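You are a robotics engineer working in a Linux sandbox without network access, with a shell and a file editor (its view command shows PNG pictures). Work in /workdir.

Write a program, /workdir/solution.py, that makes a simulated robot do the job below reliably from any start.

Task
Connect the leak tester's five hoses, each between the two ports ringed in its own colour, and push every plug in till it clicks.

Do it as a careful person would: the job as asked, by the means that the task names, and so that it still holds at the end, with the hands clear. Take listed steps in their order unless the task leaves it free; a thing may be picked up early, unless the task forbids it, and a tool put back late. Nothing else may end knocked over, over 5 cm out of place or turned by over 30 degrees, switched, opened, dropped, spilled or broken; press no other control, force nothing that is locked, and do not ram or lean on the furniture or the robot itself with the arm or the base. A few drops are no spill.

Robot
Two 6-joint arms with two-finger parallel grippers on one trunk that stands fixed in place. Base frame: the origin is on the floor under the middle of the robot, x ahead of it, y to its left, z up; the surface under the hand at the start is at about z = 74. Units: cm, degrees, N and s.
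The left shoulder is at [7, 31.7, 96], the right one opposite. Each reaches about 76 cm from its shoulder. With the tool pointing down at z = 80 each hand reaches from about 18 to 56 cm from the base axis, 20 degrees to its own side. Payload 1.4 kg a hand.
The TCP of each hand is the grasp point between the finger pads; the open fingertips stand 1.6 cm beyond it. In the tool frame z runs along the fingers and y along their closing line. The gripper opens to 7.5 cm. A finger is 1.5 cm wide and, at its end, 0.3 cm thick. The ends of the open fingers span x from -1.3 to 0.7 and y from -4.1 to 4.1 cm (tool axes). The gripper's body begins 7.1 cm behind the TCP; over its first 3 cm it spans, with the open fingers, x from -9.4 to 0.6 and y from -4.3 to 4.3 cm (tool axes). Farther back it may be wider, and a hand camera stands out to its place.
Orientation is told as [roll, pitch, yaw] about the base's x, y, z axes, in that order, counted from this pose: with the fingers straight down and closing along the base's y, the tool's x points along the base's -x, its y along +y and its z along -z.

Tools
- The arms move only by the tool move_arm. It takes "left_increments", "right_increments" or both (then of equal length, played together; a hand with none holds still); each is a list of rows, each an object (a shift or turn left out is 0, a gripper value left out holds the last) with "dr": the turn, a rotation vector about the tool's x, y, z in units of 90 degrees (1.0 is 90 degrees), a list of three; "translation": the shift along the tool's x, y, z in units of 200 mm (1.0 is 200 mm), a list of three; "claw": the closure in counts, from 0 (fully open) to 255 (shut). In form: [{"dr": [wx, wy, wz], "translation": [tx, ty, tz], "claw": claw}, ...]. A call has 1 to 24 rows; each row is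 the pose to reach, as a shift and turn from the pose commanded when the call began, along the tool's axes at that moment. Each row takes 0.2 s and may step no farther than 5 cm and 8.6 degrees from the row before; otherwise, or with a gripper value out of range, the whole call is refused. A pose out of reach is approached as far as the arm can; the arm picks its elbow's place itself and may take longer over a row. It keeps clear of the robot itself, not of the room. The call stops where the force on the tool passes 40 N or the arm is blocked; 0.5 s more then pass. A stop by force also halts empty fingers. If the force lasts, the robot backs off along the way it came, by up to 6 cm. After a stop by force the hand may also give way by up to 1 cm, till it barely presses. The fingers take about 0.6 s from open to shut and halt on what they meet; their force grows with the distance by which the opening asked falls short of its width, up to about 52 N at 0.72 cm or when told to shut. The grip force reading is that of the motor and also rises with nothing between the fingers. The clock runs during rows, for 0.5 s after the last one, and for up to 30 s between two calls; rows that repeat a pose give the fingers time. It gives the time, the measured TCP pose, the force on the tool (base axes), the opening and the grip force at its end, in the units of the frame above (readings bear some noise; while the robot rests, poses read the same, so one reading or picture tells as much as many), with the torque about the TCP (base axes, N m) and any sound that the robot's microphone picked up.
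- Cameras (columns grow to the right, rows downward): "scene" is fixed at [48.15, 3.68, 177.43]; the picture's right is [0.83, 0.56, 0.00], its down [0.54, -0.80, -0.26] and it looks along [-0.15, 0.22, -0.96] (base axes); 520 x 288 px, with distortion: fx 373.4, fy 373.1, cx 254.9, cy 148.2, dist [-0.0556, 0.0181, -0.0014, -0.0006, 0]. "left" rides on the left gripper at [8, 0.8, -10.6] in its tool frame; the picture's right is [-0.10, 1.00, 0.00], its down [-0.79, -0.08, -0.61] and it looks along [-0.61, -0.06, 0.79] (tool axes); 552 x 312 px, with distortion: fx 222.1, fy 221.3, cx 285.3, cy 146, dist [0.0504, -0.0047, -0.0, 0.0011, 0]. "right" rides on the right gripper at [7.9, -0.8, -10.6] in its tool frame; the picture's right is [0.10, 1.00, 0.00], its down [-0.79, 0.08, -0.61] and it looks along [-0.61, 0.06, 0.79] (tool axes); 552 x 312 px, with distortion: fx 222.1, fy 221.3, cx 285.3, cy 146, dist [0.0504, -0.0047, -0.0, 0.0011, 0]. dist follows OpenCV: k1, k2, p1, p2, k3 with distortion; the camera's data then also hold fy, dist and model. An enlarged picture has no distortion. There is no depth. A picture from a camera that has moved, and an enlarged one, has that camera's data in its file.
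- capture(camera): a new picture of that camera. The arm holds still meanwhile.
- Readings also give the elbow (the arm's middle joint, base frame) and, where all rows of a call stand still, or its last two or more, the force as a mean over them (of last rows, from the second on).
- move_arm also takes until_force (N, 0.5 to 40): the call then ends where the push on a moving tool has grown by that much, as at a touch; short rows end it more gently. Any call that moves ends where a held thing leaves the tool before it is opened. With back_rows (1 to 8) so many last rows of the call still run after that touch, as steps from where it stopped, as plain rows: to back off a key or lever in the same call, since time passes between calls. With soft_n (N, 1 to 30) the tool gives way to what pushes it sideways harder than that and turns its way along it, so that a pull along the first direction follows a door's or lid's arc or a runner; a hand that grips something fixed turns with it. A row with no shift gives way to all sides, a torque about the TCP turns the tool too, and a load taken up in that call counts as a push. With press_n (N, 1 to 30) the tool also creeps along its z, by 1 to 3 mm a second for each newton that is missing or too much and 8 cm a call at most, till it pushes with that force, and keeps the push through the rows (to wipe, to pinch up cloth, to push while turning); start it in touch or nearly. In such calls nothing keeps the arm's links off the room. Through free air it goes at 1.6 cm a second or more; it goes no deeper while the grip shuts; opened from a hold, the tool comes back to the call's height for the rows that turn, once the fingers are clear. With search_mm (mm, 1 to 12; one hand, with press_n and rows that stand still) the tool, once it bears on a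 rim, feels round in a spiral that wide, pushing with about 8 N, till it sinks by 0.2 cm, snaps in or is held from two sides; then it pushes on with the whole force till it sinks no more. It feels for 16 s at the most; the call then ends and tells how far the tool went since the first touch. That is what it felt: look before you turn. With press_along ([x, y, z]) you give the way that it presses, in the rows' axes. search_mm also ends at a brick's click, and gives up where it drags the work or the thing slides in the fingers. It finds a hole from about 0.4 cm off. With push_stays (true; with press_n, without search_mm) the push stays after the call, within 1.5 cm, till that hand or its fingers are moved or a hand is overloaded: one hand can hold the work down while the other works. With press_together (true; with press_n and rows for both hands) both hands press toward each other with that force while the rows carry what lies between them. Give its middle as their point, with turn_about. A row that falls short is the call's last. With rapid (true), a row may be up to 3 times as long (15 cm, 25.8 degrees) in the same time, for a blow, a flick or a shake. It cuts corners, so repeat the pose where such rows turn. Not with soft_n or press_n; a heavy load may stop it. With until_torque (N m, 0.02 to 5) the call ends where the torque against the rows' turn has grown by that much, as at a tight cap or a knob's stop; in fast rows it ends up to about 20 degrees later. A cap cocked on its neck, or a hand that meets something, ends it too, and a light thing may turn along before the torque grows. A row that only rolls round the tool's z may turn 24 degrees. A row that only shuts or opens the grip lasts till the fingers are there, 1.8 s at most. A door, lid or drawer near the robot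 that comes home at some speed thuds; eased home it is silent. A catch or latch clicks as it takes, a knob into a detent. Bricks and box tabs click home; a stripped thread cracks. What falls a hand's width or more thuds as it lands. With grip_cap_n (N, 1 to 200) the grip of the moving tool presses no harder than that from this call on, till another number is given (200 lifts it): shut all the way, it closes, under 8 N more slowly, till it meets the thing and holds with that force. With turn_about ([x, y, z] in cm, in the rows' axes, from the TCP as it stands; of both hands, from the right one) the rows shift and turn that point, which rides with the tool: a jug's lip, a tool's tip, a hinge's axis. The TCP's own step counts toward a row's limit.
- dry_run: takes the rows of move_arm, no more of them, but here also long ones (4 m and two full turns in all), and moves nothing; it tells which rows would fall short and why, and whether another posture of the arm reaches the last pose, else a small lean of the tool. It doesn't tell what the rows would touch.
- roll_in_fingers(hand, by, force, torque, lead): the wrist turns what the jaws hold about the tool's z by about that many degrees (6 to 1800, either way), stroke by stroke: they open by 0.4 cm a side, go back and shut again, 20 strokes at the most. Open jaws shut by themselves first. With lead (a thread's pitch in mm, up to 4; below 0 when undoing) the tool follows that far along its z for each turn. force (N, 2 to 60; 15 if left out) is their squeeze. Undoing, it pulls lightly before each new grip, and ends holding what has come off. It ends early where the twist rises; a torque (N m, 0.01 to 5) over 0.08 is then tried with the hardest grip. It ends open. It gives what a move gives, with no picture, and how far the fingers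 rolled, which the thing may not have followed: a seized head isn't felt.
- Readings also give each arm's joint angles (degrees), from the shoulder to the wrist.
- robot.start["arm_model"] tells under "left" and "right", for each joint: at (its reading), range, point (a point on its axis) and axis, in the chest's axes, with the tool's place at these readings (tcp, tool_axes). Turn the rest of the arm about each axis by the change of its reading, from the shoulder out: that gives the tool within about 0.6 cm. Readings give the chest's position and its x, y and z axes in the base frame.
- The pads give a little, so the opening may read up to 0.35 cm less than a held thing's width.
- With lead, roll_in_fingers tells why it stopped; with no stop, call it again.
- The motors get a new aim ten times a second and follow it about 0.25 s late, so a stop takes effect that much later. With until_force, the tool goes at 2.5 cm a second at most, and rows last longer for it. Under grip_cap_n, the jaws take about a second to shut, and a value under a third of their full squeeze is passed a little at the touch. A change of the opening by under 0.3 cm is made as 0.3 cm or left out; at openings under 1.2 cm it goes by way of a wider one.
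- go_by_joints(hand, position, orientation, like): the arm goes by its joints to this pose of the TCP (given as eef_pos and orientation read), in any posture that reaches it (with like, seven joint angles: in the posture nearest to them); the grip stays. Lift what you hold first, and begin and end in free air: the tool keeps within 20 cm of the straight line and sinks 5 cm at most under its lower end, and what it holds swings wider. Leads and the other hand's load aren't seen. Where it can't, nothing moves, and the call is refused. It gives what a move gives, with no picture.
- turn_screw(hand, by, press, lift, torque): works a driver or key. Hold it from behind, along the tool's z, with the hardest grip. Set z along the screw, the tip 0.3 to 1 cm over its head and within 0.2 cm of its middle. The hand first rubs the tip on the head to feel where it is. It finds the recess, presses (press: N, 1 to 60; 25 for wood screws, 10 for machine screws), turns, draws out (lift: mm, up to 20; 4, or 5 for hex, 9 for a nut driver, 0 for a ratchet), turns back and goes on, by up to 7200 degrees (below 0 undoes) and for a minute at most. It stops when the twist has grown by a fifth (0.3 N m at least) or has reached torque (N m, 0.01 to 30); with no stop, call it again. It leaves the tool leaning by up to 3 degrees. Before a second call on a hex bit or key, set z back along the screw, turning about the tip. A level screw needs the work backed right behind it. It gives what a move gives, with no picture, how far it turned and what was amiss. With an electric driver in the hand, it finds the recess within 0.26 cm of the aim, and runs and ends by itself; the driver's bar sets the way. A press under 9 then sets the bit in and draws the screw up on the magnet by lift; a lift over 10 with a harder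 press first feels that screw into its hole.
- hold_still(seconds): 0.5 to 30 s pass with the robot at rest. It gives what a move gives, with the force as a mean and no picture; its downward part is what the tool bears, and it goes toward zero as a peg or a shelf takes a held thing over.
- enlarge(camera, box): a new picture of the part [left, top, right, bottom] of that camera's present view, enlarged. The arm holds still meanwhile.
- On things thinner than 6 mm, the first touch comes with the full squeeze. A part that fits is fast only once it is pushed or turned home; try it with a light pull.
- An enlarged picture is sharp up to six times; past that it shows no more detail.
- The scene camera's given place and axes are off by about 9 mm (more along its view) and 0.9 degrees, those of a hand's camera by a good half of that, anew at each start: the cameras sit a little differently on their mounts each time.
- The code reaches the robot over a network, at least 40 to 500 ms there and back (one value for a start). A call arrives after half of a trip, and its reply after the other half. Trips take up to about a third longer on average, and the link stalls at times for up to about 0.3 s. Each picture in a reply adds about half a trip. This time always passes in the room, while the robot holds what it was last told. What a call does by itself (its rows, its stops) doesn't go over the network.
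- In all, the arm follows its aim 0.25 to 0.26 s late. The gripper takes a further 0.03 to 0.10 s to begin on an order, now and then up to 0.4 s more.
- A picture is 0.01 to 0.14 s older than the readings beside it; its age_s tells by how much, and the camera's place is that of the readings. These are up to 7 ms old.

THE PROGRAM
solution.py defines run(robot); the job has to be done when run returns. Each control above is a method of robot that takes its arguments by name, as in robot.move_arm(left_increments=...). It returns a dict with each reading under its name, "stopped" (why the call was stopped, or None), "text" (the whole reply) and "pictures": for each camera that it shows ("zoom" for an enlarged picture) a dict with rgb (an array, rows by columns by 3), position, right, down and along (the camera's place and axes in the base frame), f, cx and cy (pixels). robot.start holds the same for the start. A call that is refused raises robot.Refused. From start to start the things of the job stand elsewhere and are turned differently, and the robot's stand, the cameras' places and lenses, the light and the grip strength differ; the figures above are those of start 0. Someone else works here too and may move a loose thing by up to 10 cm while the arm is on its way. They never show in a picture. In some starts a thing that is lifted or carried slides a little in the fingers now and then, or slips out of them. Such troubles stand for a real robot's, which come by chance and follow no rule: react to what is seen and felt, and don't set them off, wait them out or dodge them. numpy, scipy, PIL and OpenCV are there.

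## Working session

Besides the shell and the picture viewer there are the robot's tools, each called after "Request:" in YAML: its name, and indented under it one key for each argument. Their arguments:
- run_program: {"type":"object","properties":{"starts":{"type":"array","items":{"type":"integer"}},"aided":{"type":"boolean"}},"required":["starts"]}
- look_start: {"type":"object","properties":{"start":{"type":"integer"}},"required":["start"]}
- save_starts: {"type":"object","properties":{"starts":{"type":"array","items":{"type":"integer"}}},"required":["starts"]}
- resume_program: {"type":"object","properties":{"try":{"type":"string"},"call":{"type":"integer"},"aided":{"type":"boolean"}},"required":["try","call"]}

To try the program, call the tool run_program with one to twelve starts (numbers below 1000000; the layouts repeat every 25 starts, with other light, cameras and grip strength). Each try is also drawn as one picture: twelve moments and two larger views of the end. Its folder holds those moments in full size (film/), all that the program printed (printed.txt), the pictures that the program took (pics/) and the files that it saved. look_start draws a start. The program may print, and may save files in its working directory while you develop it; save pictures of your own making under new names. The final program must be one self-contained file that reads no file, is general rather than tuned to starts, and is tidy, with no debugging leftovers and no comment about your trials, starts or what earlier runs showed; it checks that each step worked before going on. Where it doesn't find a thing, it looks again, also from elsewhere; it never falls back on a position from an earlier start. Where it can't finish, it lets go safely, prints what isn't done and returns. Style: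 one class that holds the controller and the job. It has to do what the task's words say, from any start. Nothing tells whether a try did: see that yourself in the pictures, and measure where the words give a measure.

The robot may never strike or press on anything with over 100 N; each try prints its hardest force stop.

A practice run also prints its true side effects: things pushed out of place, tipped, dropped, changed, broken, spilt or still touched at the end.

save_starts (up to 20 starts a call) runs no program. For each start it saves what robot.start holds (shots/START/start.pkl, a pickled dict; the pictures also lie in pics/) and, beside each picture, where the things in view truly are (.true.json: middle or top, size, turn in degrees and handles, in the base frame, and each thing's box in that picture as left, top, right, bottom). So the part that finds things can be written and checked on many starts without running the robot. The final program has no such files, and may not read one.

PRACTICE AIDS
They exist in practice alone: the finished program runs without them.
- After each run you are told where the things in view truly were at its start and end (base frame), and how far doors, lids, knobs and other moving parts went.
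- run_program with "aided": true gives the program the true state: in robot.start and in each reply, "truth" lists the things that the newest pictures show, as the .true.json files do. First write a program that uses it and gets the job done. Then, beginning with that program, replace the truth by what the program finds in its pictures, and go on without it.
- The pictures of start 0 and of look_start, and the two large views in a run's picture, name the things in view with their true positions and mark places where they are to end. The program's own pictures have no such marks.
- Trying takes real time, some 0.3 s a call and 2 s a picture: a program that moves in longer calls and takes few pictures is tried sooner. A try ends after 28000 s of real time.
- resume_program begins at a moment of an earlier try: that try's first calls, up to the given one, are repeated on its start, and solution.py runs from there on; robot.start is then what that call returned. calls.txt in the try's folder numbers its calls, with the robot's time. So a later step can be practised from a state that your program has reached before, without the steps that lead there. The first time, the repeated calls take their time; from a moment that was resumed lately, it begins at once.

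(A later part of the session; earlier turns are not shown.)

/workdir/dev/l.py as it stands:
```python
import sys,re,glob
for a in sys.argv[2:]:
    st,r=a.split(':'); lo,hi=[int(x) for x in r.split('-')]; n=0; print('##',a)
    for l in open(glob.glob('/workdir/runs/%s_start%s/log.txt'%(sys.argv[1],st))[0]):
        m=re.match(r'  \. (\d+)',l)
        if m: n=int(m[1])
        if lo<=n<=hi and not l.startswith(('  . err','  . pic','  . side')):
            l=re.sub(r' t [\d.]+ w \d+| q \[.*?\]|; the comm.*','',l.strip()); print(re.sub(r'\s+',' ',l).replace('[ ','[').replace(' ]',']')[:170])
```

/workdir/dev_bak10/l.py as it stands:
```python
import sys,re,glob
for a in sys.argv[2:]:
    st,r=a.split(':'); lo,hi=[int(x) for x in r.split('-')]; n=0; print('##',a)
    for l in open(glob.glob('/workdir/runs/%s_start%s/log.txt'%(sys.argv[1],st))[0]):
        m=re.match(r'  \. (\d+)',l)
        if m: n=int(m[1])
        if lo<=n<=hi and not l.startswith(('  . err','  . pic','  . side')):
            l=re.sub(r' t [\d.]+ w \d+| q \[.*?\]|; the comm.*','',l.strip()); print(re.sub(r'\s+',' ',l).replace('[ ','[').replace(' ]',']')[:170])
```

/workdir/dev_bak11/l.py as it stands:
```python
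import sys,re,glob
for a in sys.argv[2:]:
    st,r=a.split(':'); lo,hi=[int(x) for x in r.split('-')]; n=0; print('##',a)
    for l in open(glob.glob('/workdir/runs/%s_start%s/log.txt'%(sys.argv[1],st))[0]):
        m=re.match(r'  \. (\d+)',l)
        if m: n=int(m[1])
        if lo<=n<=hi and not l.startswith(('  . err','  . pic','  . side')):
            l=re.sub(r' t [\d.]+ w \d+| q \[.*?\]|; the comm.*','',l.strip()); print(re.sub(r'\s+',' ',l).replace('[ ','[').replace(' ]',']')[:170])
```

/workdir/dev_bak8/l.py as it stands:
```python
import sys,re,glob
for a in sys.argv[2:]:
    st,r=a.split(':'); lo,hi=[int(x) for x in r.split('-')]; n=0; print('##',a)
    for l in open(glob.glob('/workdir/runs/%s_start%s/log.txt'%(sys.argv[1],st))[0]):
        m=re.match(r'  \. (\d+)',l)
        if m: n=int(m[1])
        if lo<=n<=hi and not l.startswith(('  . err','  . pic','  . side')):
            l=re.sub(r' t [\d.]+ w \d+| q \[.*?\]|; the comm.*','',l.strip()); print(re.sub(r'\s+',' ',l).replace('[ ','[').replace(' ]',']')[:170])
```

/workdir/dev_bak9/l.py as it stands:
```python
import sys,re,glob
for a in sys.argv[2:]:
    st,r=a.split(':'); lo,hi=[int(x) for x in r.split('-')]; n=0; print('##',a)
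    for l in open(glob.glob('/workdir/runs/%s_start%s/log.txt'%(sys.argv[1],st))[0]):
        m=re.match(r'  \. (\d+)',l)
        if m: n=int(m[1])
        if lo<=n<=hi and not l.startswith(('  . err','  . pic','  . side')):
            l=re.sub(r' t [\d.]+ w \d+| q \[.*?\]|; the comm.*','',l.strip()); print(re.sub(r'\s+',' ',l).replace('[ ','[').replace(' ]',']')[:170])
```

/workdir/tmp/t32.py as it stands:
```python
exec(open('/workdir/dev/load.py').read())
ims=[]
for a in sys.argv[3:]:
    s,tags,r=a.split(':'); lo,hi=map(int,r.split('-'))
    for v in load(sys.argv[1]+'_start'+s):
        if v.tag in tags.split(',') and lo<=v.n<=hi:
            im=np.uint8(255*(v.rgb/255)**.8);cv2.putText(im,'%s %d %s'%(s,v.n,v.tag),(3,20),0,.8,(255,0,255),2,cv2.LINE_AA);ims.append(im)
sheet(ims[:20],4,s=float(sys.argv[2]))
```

```bash
cd /workdir; for s in 120 89 83; do python3 dev/l.py 039 $s:30-70 | sed 's/[a-z]* joints allow.*//' | cut -c1-200 | sed "s/'white \(hose\|plug\)', //g; s/'yellow \(hose\|plug\)', /y/g"; done; python3 tmp/t32.py 039 .6 120:survey:0-70 89:survey:0-70 83:survey:0-70
```

```text
## 120:30-70
. 30 pad [4.31 3.9 11.31] lag [0.1 -0. 0.2] F [-0.3, -0.2, 0.6] op 7.51 
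calib 250 20 0 6
. 32 pad [6.97 -0.57 7.41] lag [0.1 -0.1 0.4] F [-1.6, 0.0, 1.5] op 7.51 
calib 210 20 -22 6
calibrated [-0. 0.16 1.18 2.88 -0.58 -0.93 0.1 0.03 -0.11 0.27 0.07 -0.08] (array([28.7 , -26.21, 78.57]), np.float64(-1.4748481452106512)) rms 0.3929667430383085
. 34 pad [5.11 0.77 13.07] lag [0. -0. -0.3] F [1.5, 0.3, -0.2] op 7.51 
. 36 pad [17.96 -0.04 17.68] lag [-0.3 0.1 0.] F [-2.2, 0.2, -0.4] op 7.51 
wall 0.64 85.4 -3
truth [([75.8, -16.7]), ([74.0, -0.5]), ([77.7, -32.9]), (y[62.5, -50.7]), (y[64.4, -34.5]), ('yello
farthest 68.30647823739231 white
roll [73.6 -20.3 74.37] 5.0 1 3
. 38 pad [49.98 6.99 0.05] lag [-0.2 -0.4 0.2] F [-2.5, -0.7, 0.6] op 3.06 
above [-0.17 -0.37 2.8]
. 39 pad [49.8 7.45 -3.28] lag [0.5 -0.3 1.5] F [1.1, -1.3, 0.7] op 3.06 
on [-0.32 0.09 -0.52]
. 41 pad [47. 6.88 -3.72] lag [0.7 -0.1 0.5] F [2.4, 0.8, 0.7] op 3.03 
back [-3.14 -0.41 -0.96]
. 43 pad [43.2 6.17 -2.99] lag [0.9 -0.1 1.4] F [2.7, 0.2, 0.7] op 3.03 
back [-6.96 -1.03 -0.25]
. 45 pad [41. 5.91 4.47] lag [-0.1 -0.1 -0.8] F [2.4, 0.8, -1.0] op 3.06 
. 46 pad [17.96 0.02 17.41] lag [-0.1 0.1 -0.8] F [0.0, -0.2, -0.9] op 3.06 
truth [([72.5, -17.5]), ([73.9, -1.4]), ([75.5, -33.3]), (y[62.5, -50.7]), (y[64.4, -34.5]), ('yello
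farthest 64.17753355329235 white
roll [69.47 -20.55 74.37] 5.0 1 7
. 48 pad [45.05 7.39 -0.84] lag [-0.2 -0.3 0.5] F [-2.3, -1.9, 0.6] op 0.0 
above [-0.18 -0.12 3.17]
. 49 pad [44.49 7.45 -4.61] lag [0.4 -0. 1.7] F [-2.9, 0.0, 2.6] op 0.0 
on [-0.71 -0.04 -0.57]
. 51 pad [42.17 6.99 -4.53] lag [1.1 -0.1 1.4] F [2.4, 0.2, 1.4] op 0.0 
back [-3.06 -0.44 -0.51]
. 53 pad [38. 6.34 -4.53] lag [1.1 0. 1.5] F [2.1, 0.7, 1.1] op 0.0 
back [-7.24 -0.98 -0.51]
. 55 pad [35.82 6. 3.13] lag [-0. -0.2 -0.6] F [0.3, 0.8, -0.4] op 0.0 
. 56 pad [18.1 0.01 17.6] lag [0. 0.1 -0.6] F [1.0, 0.9, 0.0] op 0.0 
truth [([68.8, -18.4]), ([72.4, -2.9]), ([71.2, -34.1]), (y[62.5, -50.7]), (y[64.4, -34.5]), ('yello
farthest 59.97435782861035 white
roll [65.31 -21.16 74.37] 5.0 1 3
. 58 pad [41.84 6.12 0.88] lag [-0.1 -0.4 0.5] F [-2.0, 0.1, 0.9] op 4.01 
above [-0.13 -0.21 3.15]
. 59 pad [41.38 6.32 -2.85] lag [0.7 -0.1 2.3] F [-3.3, -0.6, 4.3] op 3.98 
on [-0.56 -0. -0.55]
. 61 pad [38.85 5.8 -2.64] lag [1.2 -0. 2.1] F [2.3, 1.5, 1.9] op 3.98 
back [-3.11 -0.46 -0.36]
. 63 pad [34.92 5.67 -2.44] lag [1.4 0.6 2.5] F [1.3, 0.7, 3.2] op 3.98 
back [-7.04 -0.51 -0.16]
. 65 pad [32.88 5.31 5.42] lag [0.1 -0.1 -0.4] F [0.9, 0.6, -0.7] op 4.01 
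. 66 pad [18.24 -0.04 18.26] lag [0.1 0. 0.1] F [0.9, -0.5, 0.4] op 4.01 
truth [([65.8, -19.3]), ([70.0, -4.0]), ([67.8, -35.0]), (y[62.5, -50.7]), (y[64.4, -34.5]), ('yello
farthest 56.74682681786262 white
## 89:30-70
. 30 pad [44.53 8.88 0.58] lag [0. -0.3 0.7] F [-3.0, -1.0, 0.7] op 3.04 
above [0.06 -0.29 3.33]
. 31 pad [44.09 9.22 -2.92] lag [0.6 -0.2 1.8] F [-0.9, -1.1, 1.2] op 3.04 
on [-0.38 0.03 -0.16]
. 33 pad [41.55 8.47 -2.88] lag [0.8 0.4 1.3] F [2.5, 0.9, 1.2] op 3.04 
back [-2.91 -0.78 -0.14]
. 35 pad [37.67 7.62 -2.93] lag [1. 0.4 1.3] F [1.5, 0.6, -0.3] op 3.04 
back [-6.76 -1.73 -0.19]
. 37 pad [35.67 7.11 4.68] lag [0. 0.1 -0.7] F [2.2, 0.0, 0.0] op 3.04 
. 38 pad [18.19 -1.96 18.25] lag [-0.1 0.1 -0.1] F [-2.2, 0.0, -0.8] op 3.04 
truth [([68.0, 47.1]), ([68.3, 63.3]), ([71.9, 31.6]), (y[60.0, 2.5]), (y[58.9, 18.7]), ('yellow plu
farthest 63.404780432167136 white
roll [67.7 44.61 74.38] 5.0 1 2
. 40 pad [39.73 7.46 -0.93] lag [-0. -0.3 0.4] F [-2.1, -0.1, 1.4] op 0.0 
above [0.02 -0.42 3.09]
. 41 pad [39.12 7.8 -4.37] lag [0.7 -0.2 1.9] F [-4.3, -1.2, 3.2] op 0.0 
on [-0.58 -0.1 -0.33]
. 43 pad [36.87 7.09 -4.3] lag [1.3 0.4 1.5] F [2.9, 0.7, 1.3] op 0.0 
back [-2.83 -0.86 -0.29]
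. 45 pad [32.89 6.36 -4.34] lag [1.4 0.5 1.6] F [0.7, 0.0, 0.5] op 0.0 
back [-6.79 -1.69 -0.32]
. 47 pad [30.84 5.86 3.4] lag [0. 0.1 -0.5] F [0.3, 0.7, 0.0] op 0.0 
. 48 pad [18.19 -1.99 18.28] lag [-0.1 0.1 -0.] F [-3.7, -0.8, -1.7] op 0.0 
truth [([64.9, 46.1]), ([67.6, 61.9]), ([67.3, 30.3]), (y[60.0, 2.5]), (y[58.9, 18.7]), ('yellow plu
farthest 59.67019523103447 white
roll [64.2 43.16 74.38] 5.0 1 2
. 50 pad [37.03 6.32 0.76] lag [-0. -0.2 0.4] F [-0.5, -0.3, 0.7] op 4.0 
above [0.06 -0.31 3.03]
. 51 pad [36.49 6.48 -2.6] lag [0.9 -0.2 2.5] F [-8.5, -3.2, 7.5] op 3.97 
on [-0.48 -0.16 -0.3]
. 53 pad [34.09 5.83 -2.51] lag [1.5 0.4 2.2] F [2.1, 0.4, 1.8] op 3.97 
back [-2.87 -0.87 -0.24]
. 55 pad [30.04 5.41 -2.35] lag [1.5 0.7 2.4] F [2.2, 1.9, 2.1] op 3.97 
back [-6.91 -1.4 -0.08]
. 57 pad [30.03 5.19 -1.81] lag [2. 0.6 -7.7] F [-0.2, 0.4, 0.3] op 4.0 stopped in row 3 (left hand): the force on the tool passed its limit at 40 N (the readings are fro
TROUBLE the arm stopped: stopped in row 3 (left hand): the force on the tool passed its limit at 40 N (the readings are from after the stop)
. 60 pad [18.28 -2.08 18.45] lag [-0. 0.1 0.1] F [-2.5, 0.4, -1.6] op 4.0 
truth [([62.0, 45.4]), ([66.1, 60.5]), ([65.4, 30.2]), (y[60.0, 2.5]), (y[58.9, 18.7]), ('yellow plu
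farthest 56.21631734461685 white
## 83:30-70
. 30 pad [7.11 -0.72 7.45] lag [0.1 -0.1 0.2] F [-0.4, -0.3, 0.3] op 7.5 
calib 210 20 -22 5
calibrated [0. 0.33 0.41 -0.32 -0.56 2.21 -0.46 0.4 0.03 0.17 -0.02 -0.14] (array([33.28, -25.99, 78.68]), np.float64(-0.22453766454531054)) rms 0.3561025034578507
. 32 pad [5.35 0.77 13.16] lag [0.1 -0.1 -0.3] F [2.4, 0.8, 1.3] op 7.5 
. 34 pad [18.37 0.26 18.12] lag [0. 0.1 0.3] F [0.5, -0.2, -0.1] op 7.5 
wall 0.66 87.6 0
truth [([72.3, -24.1]), ([77.4, -8.8]), ([64.3, -38.2]), (y[73.5, -37.5]), (y[72.6, -21.3]), ('yello
farthest 67.19702528044058 yellow
roll [73.13 -27.28 74.48] 5.0 1 3
. 36 pad [45.15 -1.31 0.48] lag [-0.1 0.1 0.6] F [-2.7, -0.2, 1.5] op 3.01 
above [-0.11 0.17 3.22]
. 37 pad [44.83 -1.66 -3.18] lag [0.4 0.3 1.6] F [-2.2, 0.0, 1.6] op 3.01 
on [-0.42 -0.17 -0.42]
. 39 pad [42.29 -1.45 -3.12] lag [0.9 -0.1 1.1] F [2.7, -0.3, 1.4] op 2.99 
back [-2.97 0.05 -0.38]
. 41 pad [38.15 -1.71 -3.12] lag [0.9 -0.1 1.2] F [3.9, -0.4, 0.2] op 2.99 
back [-7.11 -0.19 -0.37]
. 43 pad [36.16 -1.71 4.71] lag [0.1 -0.1 -0.5] F [1.6, 0.7, -0.2] op 3.01 
. 44 pad [18.12 0.15 18.49] lag [0. 0. 0.2] F [1.6, -0.3, 0.2] op 3.01 
truth [([67.0, -25.3]), ([75.4, -11.7]), ([63.7, -40.9]), (y[68.8, -37.5]), (y[64.6, -21.8]), ('yell
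farthest 60.60156379625731 yellow
roll [66.56 -28.13 74.48] 5.0 1 3
. 46 pad [37.72 -2.2 -1.1] lag [-0.3 0.1 0.3] F [-1.8, 0.4, 0.9] op 0.0 
above [-0.26 0.25 2.92]
. 47 pad [37.23 -2.55 -4.6] lag [0.4 0.3 1.5] F [-3.5, -0.4, 3.7] op 0.0 
on [-0.74 -0.09 -0.56]
. 49 pad [34.92 -2.42 -4.54] lag [1.2 -0. 1.2] F [2.5, -0.8, 1.3] op 0.0 
back [-3.07 0.04 -0.52]
. 51 pad [30.74 -2.63 -4.54] lag [1.2 -0.1 1.3] F [1.8, -0.5, 0.9] op 0.0 
back [-7.24 -0.15 -0.53]
. 53 pad [30.7 -2.73 -3.12] lag [2.1 -0.2 -6.9] F [-1.3, 0.8, 0.6] op 0.0 stopped in row 4 (right hand): the force on the tool passed its limit at 40 N (the readings are 
TROUBLE the arm stopped: stopped in row 4 (right hand): the force on the tool passed its limit at 40 N (the readings are from after the stop)
. 56 pad [18.1 0.07 18.24] lag [-0. -0. -0.] F [0.3, -1.0, 0.0] op 0.0 
truth [([62.6, -25.4]), ([69.7, -11.3]), ([61.9, -41.2]), (y[64.9, -37.5]), (y[60.6, -21.8]), ('yell
farthest 55.324062732517504 yellow
roll [61.03 -24.4 74.48] 5.0 1 3
. 58 pad [33.16 1.73 0.8] lag [-0.1 -0.1 0.4] F [-1.4, -0.5, 0.4] op 4.0 
above [-0.09 0.06 3.07]
. 59 pad [33.03 1.6 -2.35] lag [1. 0.3 2.5] F [-0.9, -1.0, 3.2] op 3.98 
on [-0.21 -0.07 -0.07]
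. 61 pad [31.17 1.24 -1.71] lag [2.2 -0.1 2.7] F [17.1, 4.4, -8.5] op 4.0 
back [-2.1 -0.4 0.52]
. 63 pad [27.99 1.26 -0.85] lag [3.1 0.2 3.7] F [20.8, 5.6, -8.1] op 4.0 
back [-5.3 -0.37 1.35]
. 65 pad [28.19 1.21 -0.28] lag [2.3 0.4 -7.7] F [0.6, -0.5, -0.5] op 4.0 stopped in row 2 (right hand): the force on the tool passed its limit at 40 N (the readings are 
TROUBLE the arm stopped: stopped in row 2 (right hand): the force on the tool passed its limit at 40 N (the readings are from after the stop)
. 68 pad [18.1 -0.04 18.48] lag [-0. 0.1 0.2] F [-1.5, -0.6, -1.4] op 4.0 
truth [([62.3, -25.4]), ([68.7, -10.9]), ([62.1, -41.2]), (y[63.6, -37.5]), (y[60.1, -21.7]), ('yell
farthest 54.58797227022027 yellow
```

View /workdir/tmp/a.png

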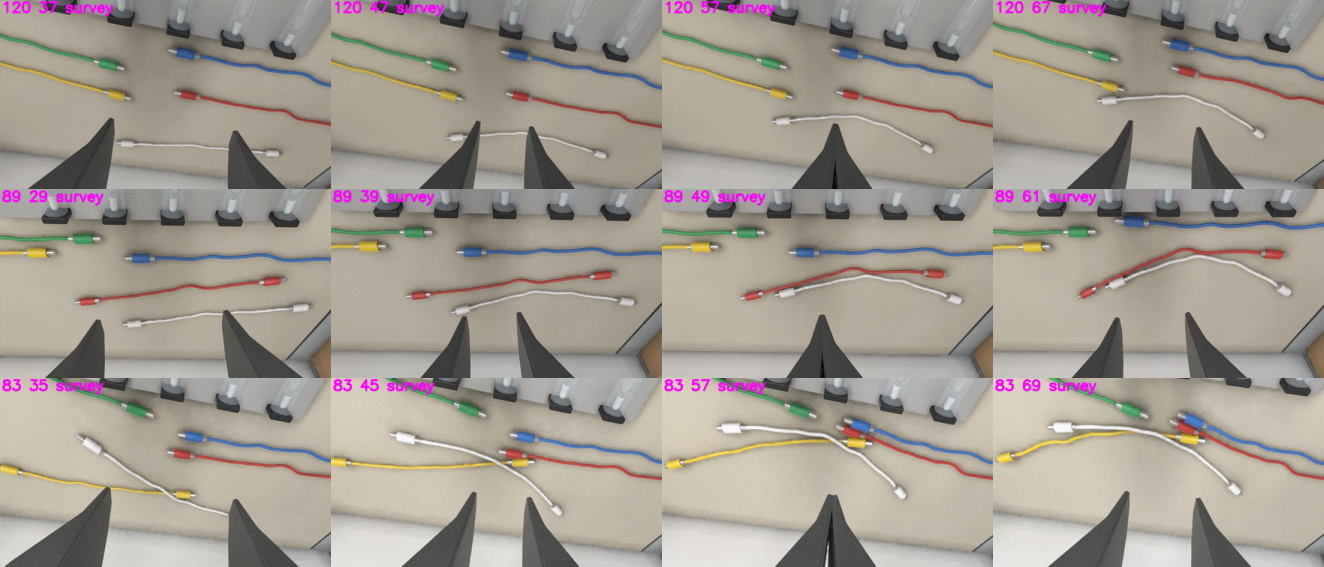

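```bash
cd /workdir; python3 dev/l.py 038 86:1085-1132 | grep -E '^(held|pivot|push|touch|gauged|picked|ring)' | cut -c1-110; python3 dev/l.py 038 120:244-253 120:430-443 | sed 's/[a-z]* joints allow.*//' | cut -c1-150; python3 tmp/t32.py 038 .7 86:held:1085-1132 120:close,hover,held:235-275 120:close,hover,held:416-445
```

```text
pivot -1 38 10 1.4 short -0.09 dz -0.43
pivot -1 38 -25 1.4 short 0.17 dz -0.07
held blue score 0.74 share 0.45 tip [-0.14 -0.08 4.4] lean [-2.78 0.64]
held blue score 0.66 share 0.62 tip [-0.48 0.06 4.68] lean [-7.57 -2.05]
ring [0.31 -0.06 -0.1] h -125
held blue score 0.65 share 0.64 tip [-0.5 -0.03 5.07] lean [-4.68 -0.24]
ring [0.3 -0.05 -0.07] h -125
held blue score 0.68 share 0.67 tip [-0.07 -0.1 4.45] lean [-1.67 1.06]
ring [0.25 -0. -0.08] h -110
pivot -1 38 -18 1.4 short 0.07 dz -0.17
pivot -1 38 -25 1.4 short 0.26 dz -0.15
held blue score 0.8 share 0.52 tip [-0.27 0.07 4.8] lean [-0.72 -0.72]
held blue score 0.72 share 0.64 tip [0.21 -0.2 4.22] lean [0.84 2.1]
ring [0.35 -0.15 -0.14] h -140
touch 0 [-0.01 0.02 -0.67] [-0.05 -0.05 0.]
push 7 [-0.04 0.07 -0.86] False [-0.3, -0.3, 5.0]
push 14 [0.02 0.15 -1.1] False [0.4, -1.1, 9.8]
push 21 [-0.01 0.13 -1.2] False [0.0, 0.3, 17.8]
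push 26 [-0.02 0.19 -1.35] False [-0.6, 1.0, 23.4]
push 31 [-0.16 0.06 -1.52] False [0.0, 1.0, 26.7]
gauged 0.98 -0.8
held blue score 0.61 share 0.7 tip [-0.26 -0.13 4.62] lean [-10.59 -0.36]
ring [0.23 -0.03 -0.16] h -125
held blue score 0.65 share 0.59 tip [0.17 -0.13 3.89] lean [-5.78 0.65]
ring [0.23 -0.06 -0.12] h -110
## 120:244-253
. 244 pad [28.46 -10.82 -0.4] lag [-0.2 -0.1 0.] F [0.9, 0.4, -0.1] op 2.65 
. drift [0.02 -0.11 0.15] [0.3 0.2 0.1]
hover 1.5 [0.15 -0. 0.] cost 1.2577100338947709 lift 0.1386156870572961
. 248 pad [28.34 -9.88 -3.01] lag [-0.2 -0.2 -0.] F [1.9, -0.3, 1.0] op 2.65 
. 249 pad [29.09 -10.21 -2.03] lag [-0.2 -0. -0.5] F [4.6, -2.5, -0.6] op 2.65 
. 250 pad [28.92 -10.13 -2.14] lag [0.1 -0.3 0.5] F [-0.2, -0.5, 0.8] op 2.65 
. 251 pad [29.42 -9.54 -3.24] lag [0.8 -0.5 1.6] F [2.2, -2.2, 3.7] op 2.65 
grasp at [0.16 0.65 -0.57] dz 0.5898241484387654 shift [0.17 0.01 0.]
. 252 pad [28.96 -9.21 -2.7] lag [0.4 -0.2 2.1] F [-0.4, -0.4, -0.1] op 0.0 stopped in row 1 (right hand): the held thing left the tool
TROUBLE the arm stopped: stopped in row 1 (right hand): the held thing left the tool
## 120:430-443
. 430 pad [31.92 -9.02 -1.49] lag [1. -0.4 -1.8] F [-8.2, 3.2, -1.6] op 2.65 
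. 432 pad [32.52 -9.25 -0.2] lag [2.3 -0.8 0.3] F [-3.9, 0.4, -0.2] op 2.65 
hover 1.29 [0.6 -0.6 0.] cost 0.10716733191864236 lift 0.09480572087258565
. 435 pad [31.88 -8.7 -2.47] lag [1. -0.8 0.2] F [-12.3, 2.6, 3.4] op 2.65 
. 436 pad [30.74 -8.17 -3.38] lag [0.5 -0.5 -0.7] F [3.1, -0.9, -0.9] op 2.65 
. 437 pad [31.23 -8.21 -2.47] lag [1. -0.5 -0.2] F [-3.0, 1.1, -0.2] op 2.65 
. 438 pad [31.21 -6.94 -3.99] lag [0.6 -0.1 -0.1] F [-21.6, 7.4, 8.1] op 2.62 
. 439 pad [31.15 -7.06 -4.34] lag [0.8 0.1 0.3] F [-1.5, 0.0, 4.0] op 2.62 
grasp at [0.33 -0.13 0.75] dz -0.5410330891192245 shift [0.68 -0.73 0.]
. 440 pad [31.63 -7.25 -3.67] lag [1.3 -0.1 1.1] F [-22.8, 5.5, 11.9] op 1.33 
. 442 pad [30.81 -6.79 -4.66] lag [0.5 0.4 -0.] F [3.2, -1.8, -0.7] op 1.26 stopped in row 1 (right hand): the arm was blocked (hand on something outs
TROUBLE the arm stopped: stopped in row 1 (right hand): the arm was blocked (hand on something outside)
```

View /workdir/tmp/a.png

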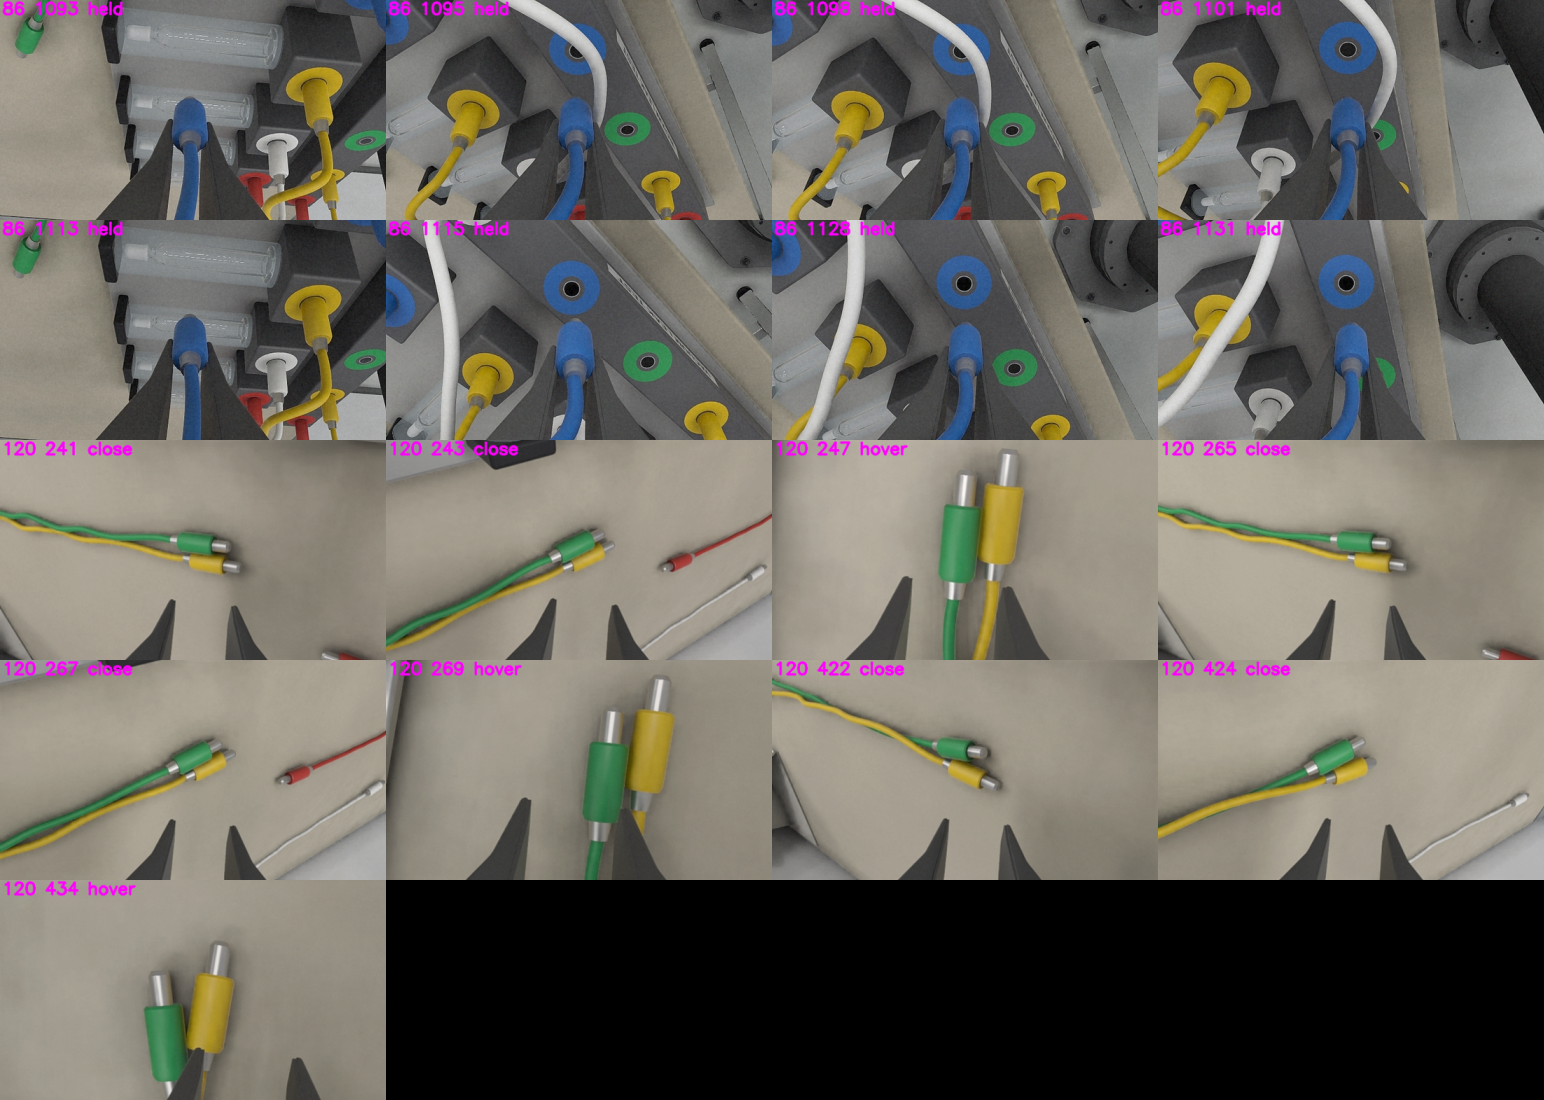

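```bash
cd /workdir; awk '/^  \. 24[3-9] |^  \. 25[0-2] |^  \. 4(2[5-9]|3[0-9]|4[0-2]) |err (24[3-9]|25[0-2]|42[5-9]|43[0-9]) /' runs/038_start120/log.txt | sed 's/[a-z]* joints allow.*//; s/  */ /g' | cut -c1-190;  sed -n '425,443p' runs/038_start120/calls.txt | tr '\n' ';'
```

```text
 . 244 t 317.9 w 642 pad [ 28.46 -10.82 -0.4 ] lag [-0.2 -0.1 0. ] F [0.9, 0.4, -0.1] op 2.65 q [-20. 73. 35. 76. 73. 65.] 
 . err 244 False -0.1 0.18 -1.18 0.46 -0.17 -0.23 1.0 1.0 -1.0 1.0 1.0 1.0 0.0 0.0 0.0 0.0 0.0 0.0 -19.53 73.41 35.48 76.17 72.79 64.64
 . 248 t 320.4 w 648 pad [28.34 -9.88 -3.01] lag [-0.2 -0.2 -0. ] F [1.9, -0.3, 1.0] op 2.65 q [-19. 74. 40. 71. 72. 65.] 
 . err 248 False -0.01 -0.38 -0.9 0.16 0.18 -0.01 1.0 1.0 1.0 -1.0 -1.0 1.0 0.0 0.0 0.0 0.0 0.0 0.0 -18.67 74.44 39.64 71.27 72.3 65.4
 . 249 t 321.9 w 651 pad [ 29.09 -10.21 -2.03] lag [-0.2 -0. -0.5] F [4.6, -2.5, -0.6] op 2.65 q [-19. 73. 39. 71. 73. 66.] 
 . err 249 False -0.02 0.56 -0.02 0.31 -0.14 -0.17 0.8 -1.0 -1.0 1.0 1.0 0.8 0.0 -0.21 -0.5 0.09 0.1 0.0 -18.66 73.5 38.76 71.12 72.62 65.56
 . 250 t 323.1 w 653 pad [ 28.92 -10.13 -2.14] lag [ 0.1 -0.3 0.5] F [-0.2, -0.5, 0.8] op 2.65 q [-19. 74. 38. 72. 73. 65.] 
 . err 250 False -0.06 0.2 0.36 -0.22 -0.14 0.12 0.64 1.0 -0.8 1.0 -1.0 -1.0 0.0 0.1 -0.5 0.25 0.02 -0.09 -18.62 73.87 38.38 71.64 72.62 65.26
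 . 251 t 324.4 w 656 pad [29.42 -9.54 -3.24] lag [ 0.8 -0.5 1.6] F [2.2, -2.2, 3.7] op 2.65 q [-18. 74. 41. 68. 71. 66.] 
 . err 251 False 0.43 0.27 1.13 -0.24 1.82 -0.09 1.0 1.0 1.0 -1.0 -1.0 1.0 0.0 0.21 -0.3 0.13 -0.05 -0.03 -18.46 74.2 40.81 67.84 70.57 66.15
 . 252 t 326.8 w 663 pad [28.96 -9.21 -2.7 ] lag [ 0.4 -0.2 2.1] F [-0.4, -0.4, -0.1] op 0.0 q [-18. 74. 41. 70. 71. 66.] stopped in row 1 (right hand): the held thing left the tool; the com
 . 425 t 562.5 w 1216 pad [32.25 -9.18 0.46] lag [ 1.6 -0.7 1.2] F [-2.8, 1.5, 0.2] op 2.65 q [-18. 77. 27. 75. 67. 70.] 
 . err 425 False 0.04 2.65 -3.21 5.65 0.14 0.16 1.0 1.0 -1.0 1.0 1.0 1.0 0.0 0.0 0.0 0.0 0.0 0.0 -18.25 77.22 27.15 74.91 66.97 69.99
 . 427 t 564.3 w 1220 pad [32.15 -9.09 -0.86] lag [ 2. -0.7 -0.1] F [0.7, 0.0, 1.0] op 2.65 q [-18. 80. 25. 75. 67. 70.] 
 . err 427 False -0.07 0.14 -1.16 5.22 -0.02 0.01 0.8 1.0 -1.0 1.0 0.8 0.8 0.0 0.53 -0.81 1.58 0.0 0.0 -18.15 79.73 25.1 75.33 67.12 70.14
 . 430 t 567.3 w 1228 pad [31.92 -9.02 -1.49] lag [ 1. -0.4 -1.8] F [-8.2, 3.2, -1.6] op 2.65 q [-18. 79. 27. 74. 67. 70.] 
 . err 430 False -0.1 0.42 -3.21 6.52 -0.13 -0.22 0.64 -1.0 -1.0 1.0 0.64 1.0 0.0 0.0 0.0 0.0 0.0 0.0 -18.12 79.45 27.15 74.03 67.23 70.37
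 . 432 t 569.3 w 1234 pad [32.52 -9.25 -0.2 ] lag [ 2.3 -0.8 0.3] F [-3.9, 0.4, -0.2] op 2.65 q [-18. 79. 26. 75. 67. 70.] 
 . err 432 False -0.06 1.19 -1.61 5.91 -0.13 0.15 0.51 1.0 -1.0 1.0 0.51 -1.0 0.0 0.11 -0.6 1.51 0.0 -0.06 -18.15 78.68 25.56 74.64 67.23 70.0
 . 435 t 571.6 w 1242 pad [31.88 -8.7 -2.47] lag [ 1. -0.8 0.2] F [-12.3, 2.6, 3.4] op 2.65 q [-18. 80. 28. 73. 67. 70.] 
 . err 435 False 0.28 7.62 -15.23 10.76 0.29 0.27 1.0 1.0 -1.0 1.0 -1.0 1.0 0.0 0.0 0.0 0.0 0.0 0.0 -17.94 80.31 27.88 72.79 66.73 70.48
 . 436 t 572.5 w 1245 pad [30.74 -8.17 -3.38] lag [ 0.5 -0.5 -0.7] F [3.1, -0.9, -0.9] op 2.65 q [-18. 82. 27. 76. 67. 71.] 
 . err 436 False 0.03 5.86 -14.17 7.98 0.04 -0.33 1.0 1.0 -1.0 1.0 1.0 1.0 0.15 4.19 -8.38 5.92 0.16 0.15 -17.69 82.07 26.82 75.57 66.98 71.08
 . 437 t 573.5 w 1248 pad [31.23 -8.21 -2.47] lag [ 1. -0.5 -0.2] F [-3.0, 1.1, -0.2] op 2.65 q [-18. 81. 27. 75. 67. 71.] 
 . err 437 False -0.15 7.03 -14.16 8.31 -0.13 0.15 0.8 1.0 -1.0 1.0 0.8 -1.0 0.15 6.52 -14.02 9.09 0.16 0.02 -17.5 80.89 26.81 75.24 67.15 70.6
 . 438 t 575.1 w 1253 pad [31.21 -6.94 -3.99] lag [ 0.6 -0.1 -0.1] F [-21.6, 7.4, 8.1] op 2.62 q [-17. 82. 30. 72. 64. 72.] 
 . err 438 False 0.21 3.33 -7.79 4.48 2.94 -0.5 1.0 1.0 -1.0 1.0 -1.0 1.0 0.15 6.52 -14.02 9.09 0.16 0.02 -17.06 81.63 30.3 71.82 63.97 72.13
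 . 439 t 576.3 w 1258 pad [31.15 -7.06 -4.34] lag [0.8 0.1 0.3] F [-1.5, 0.0, 4.0] op 2.62 q [-17. 84. 26. 74. 65. 72.] 
 . err 439 True -0.02 1.05 -3.44 1.9 1.62 -0.33 1.0 1.0 -1.0 1.0 1.0 -1.0 0.15 6.52 -14.02 9.09 0.16 0.02 -16.82 83.91 25.96 74.4 65.28 71.96
 . 440 t 578.0 w 1264 pad [31.63 -7.25 -3.67] lag [ 1.3 -0.1 1.1] F [-22.8, 5.5, 11.9] op 1.33 q [-17. 81. 31. 71. 65. 72.] 
 . 442 t 578.8 w 1267 pad [30.81 -6.79 -4.66] lag [ 0.5 0.4 -0. ] F [3.2, -1.8, -0.7] op 1.26 q [-17. 82. 31. 71. 63. 72.] stopped in row 1 (right hand): the arm was blocked (hand on somethi
425 562.5 s move_arm;426 563.5 s hold_still;427 564.3 s move_arm;428 565.3 s hold_still;429 566.1 s go_by_joints;430 567.3 s move_arm;431 568.3 s hold_still;432 569.3 s move_arm;433 570.3 s hold_still;434 570.3 s enlarge;435 571.6 s move_arm;436 572.5 s move_arm;437 573.5 s move_arm;438 575.1 s move_arm;439 576.3 s move_arm;440 578.0 s move_arm;441 578.1 s enlarge;442 578.8 s move_arm;443 579.5 s go_by_joints;
```

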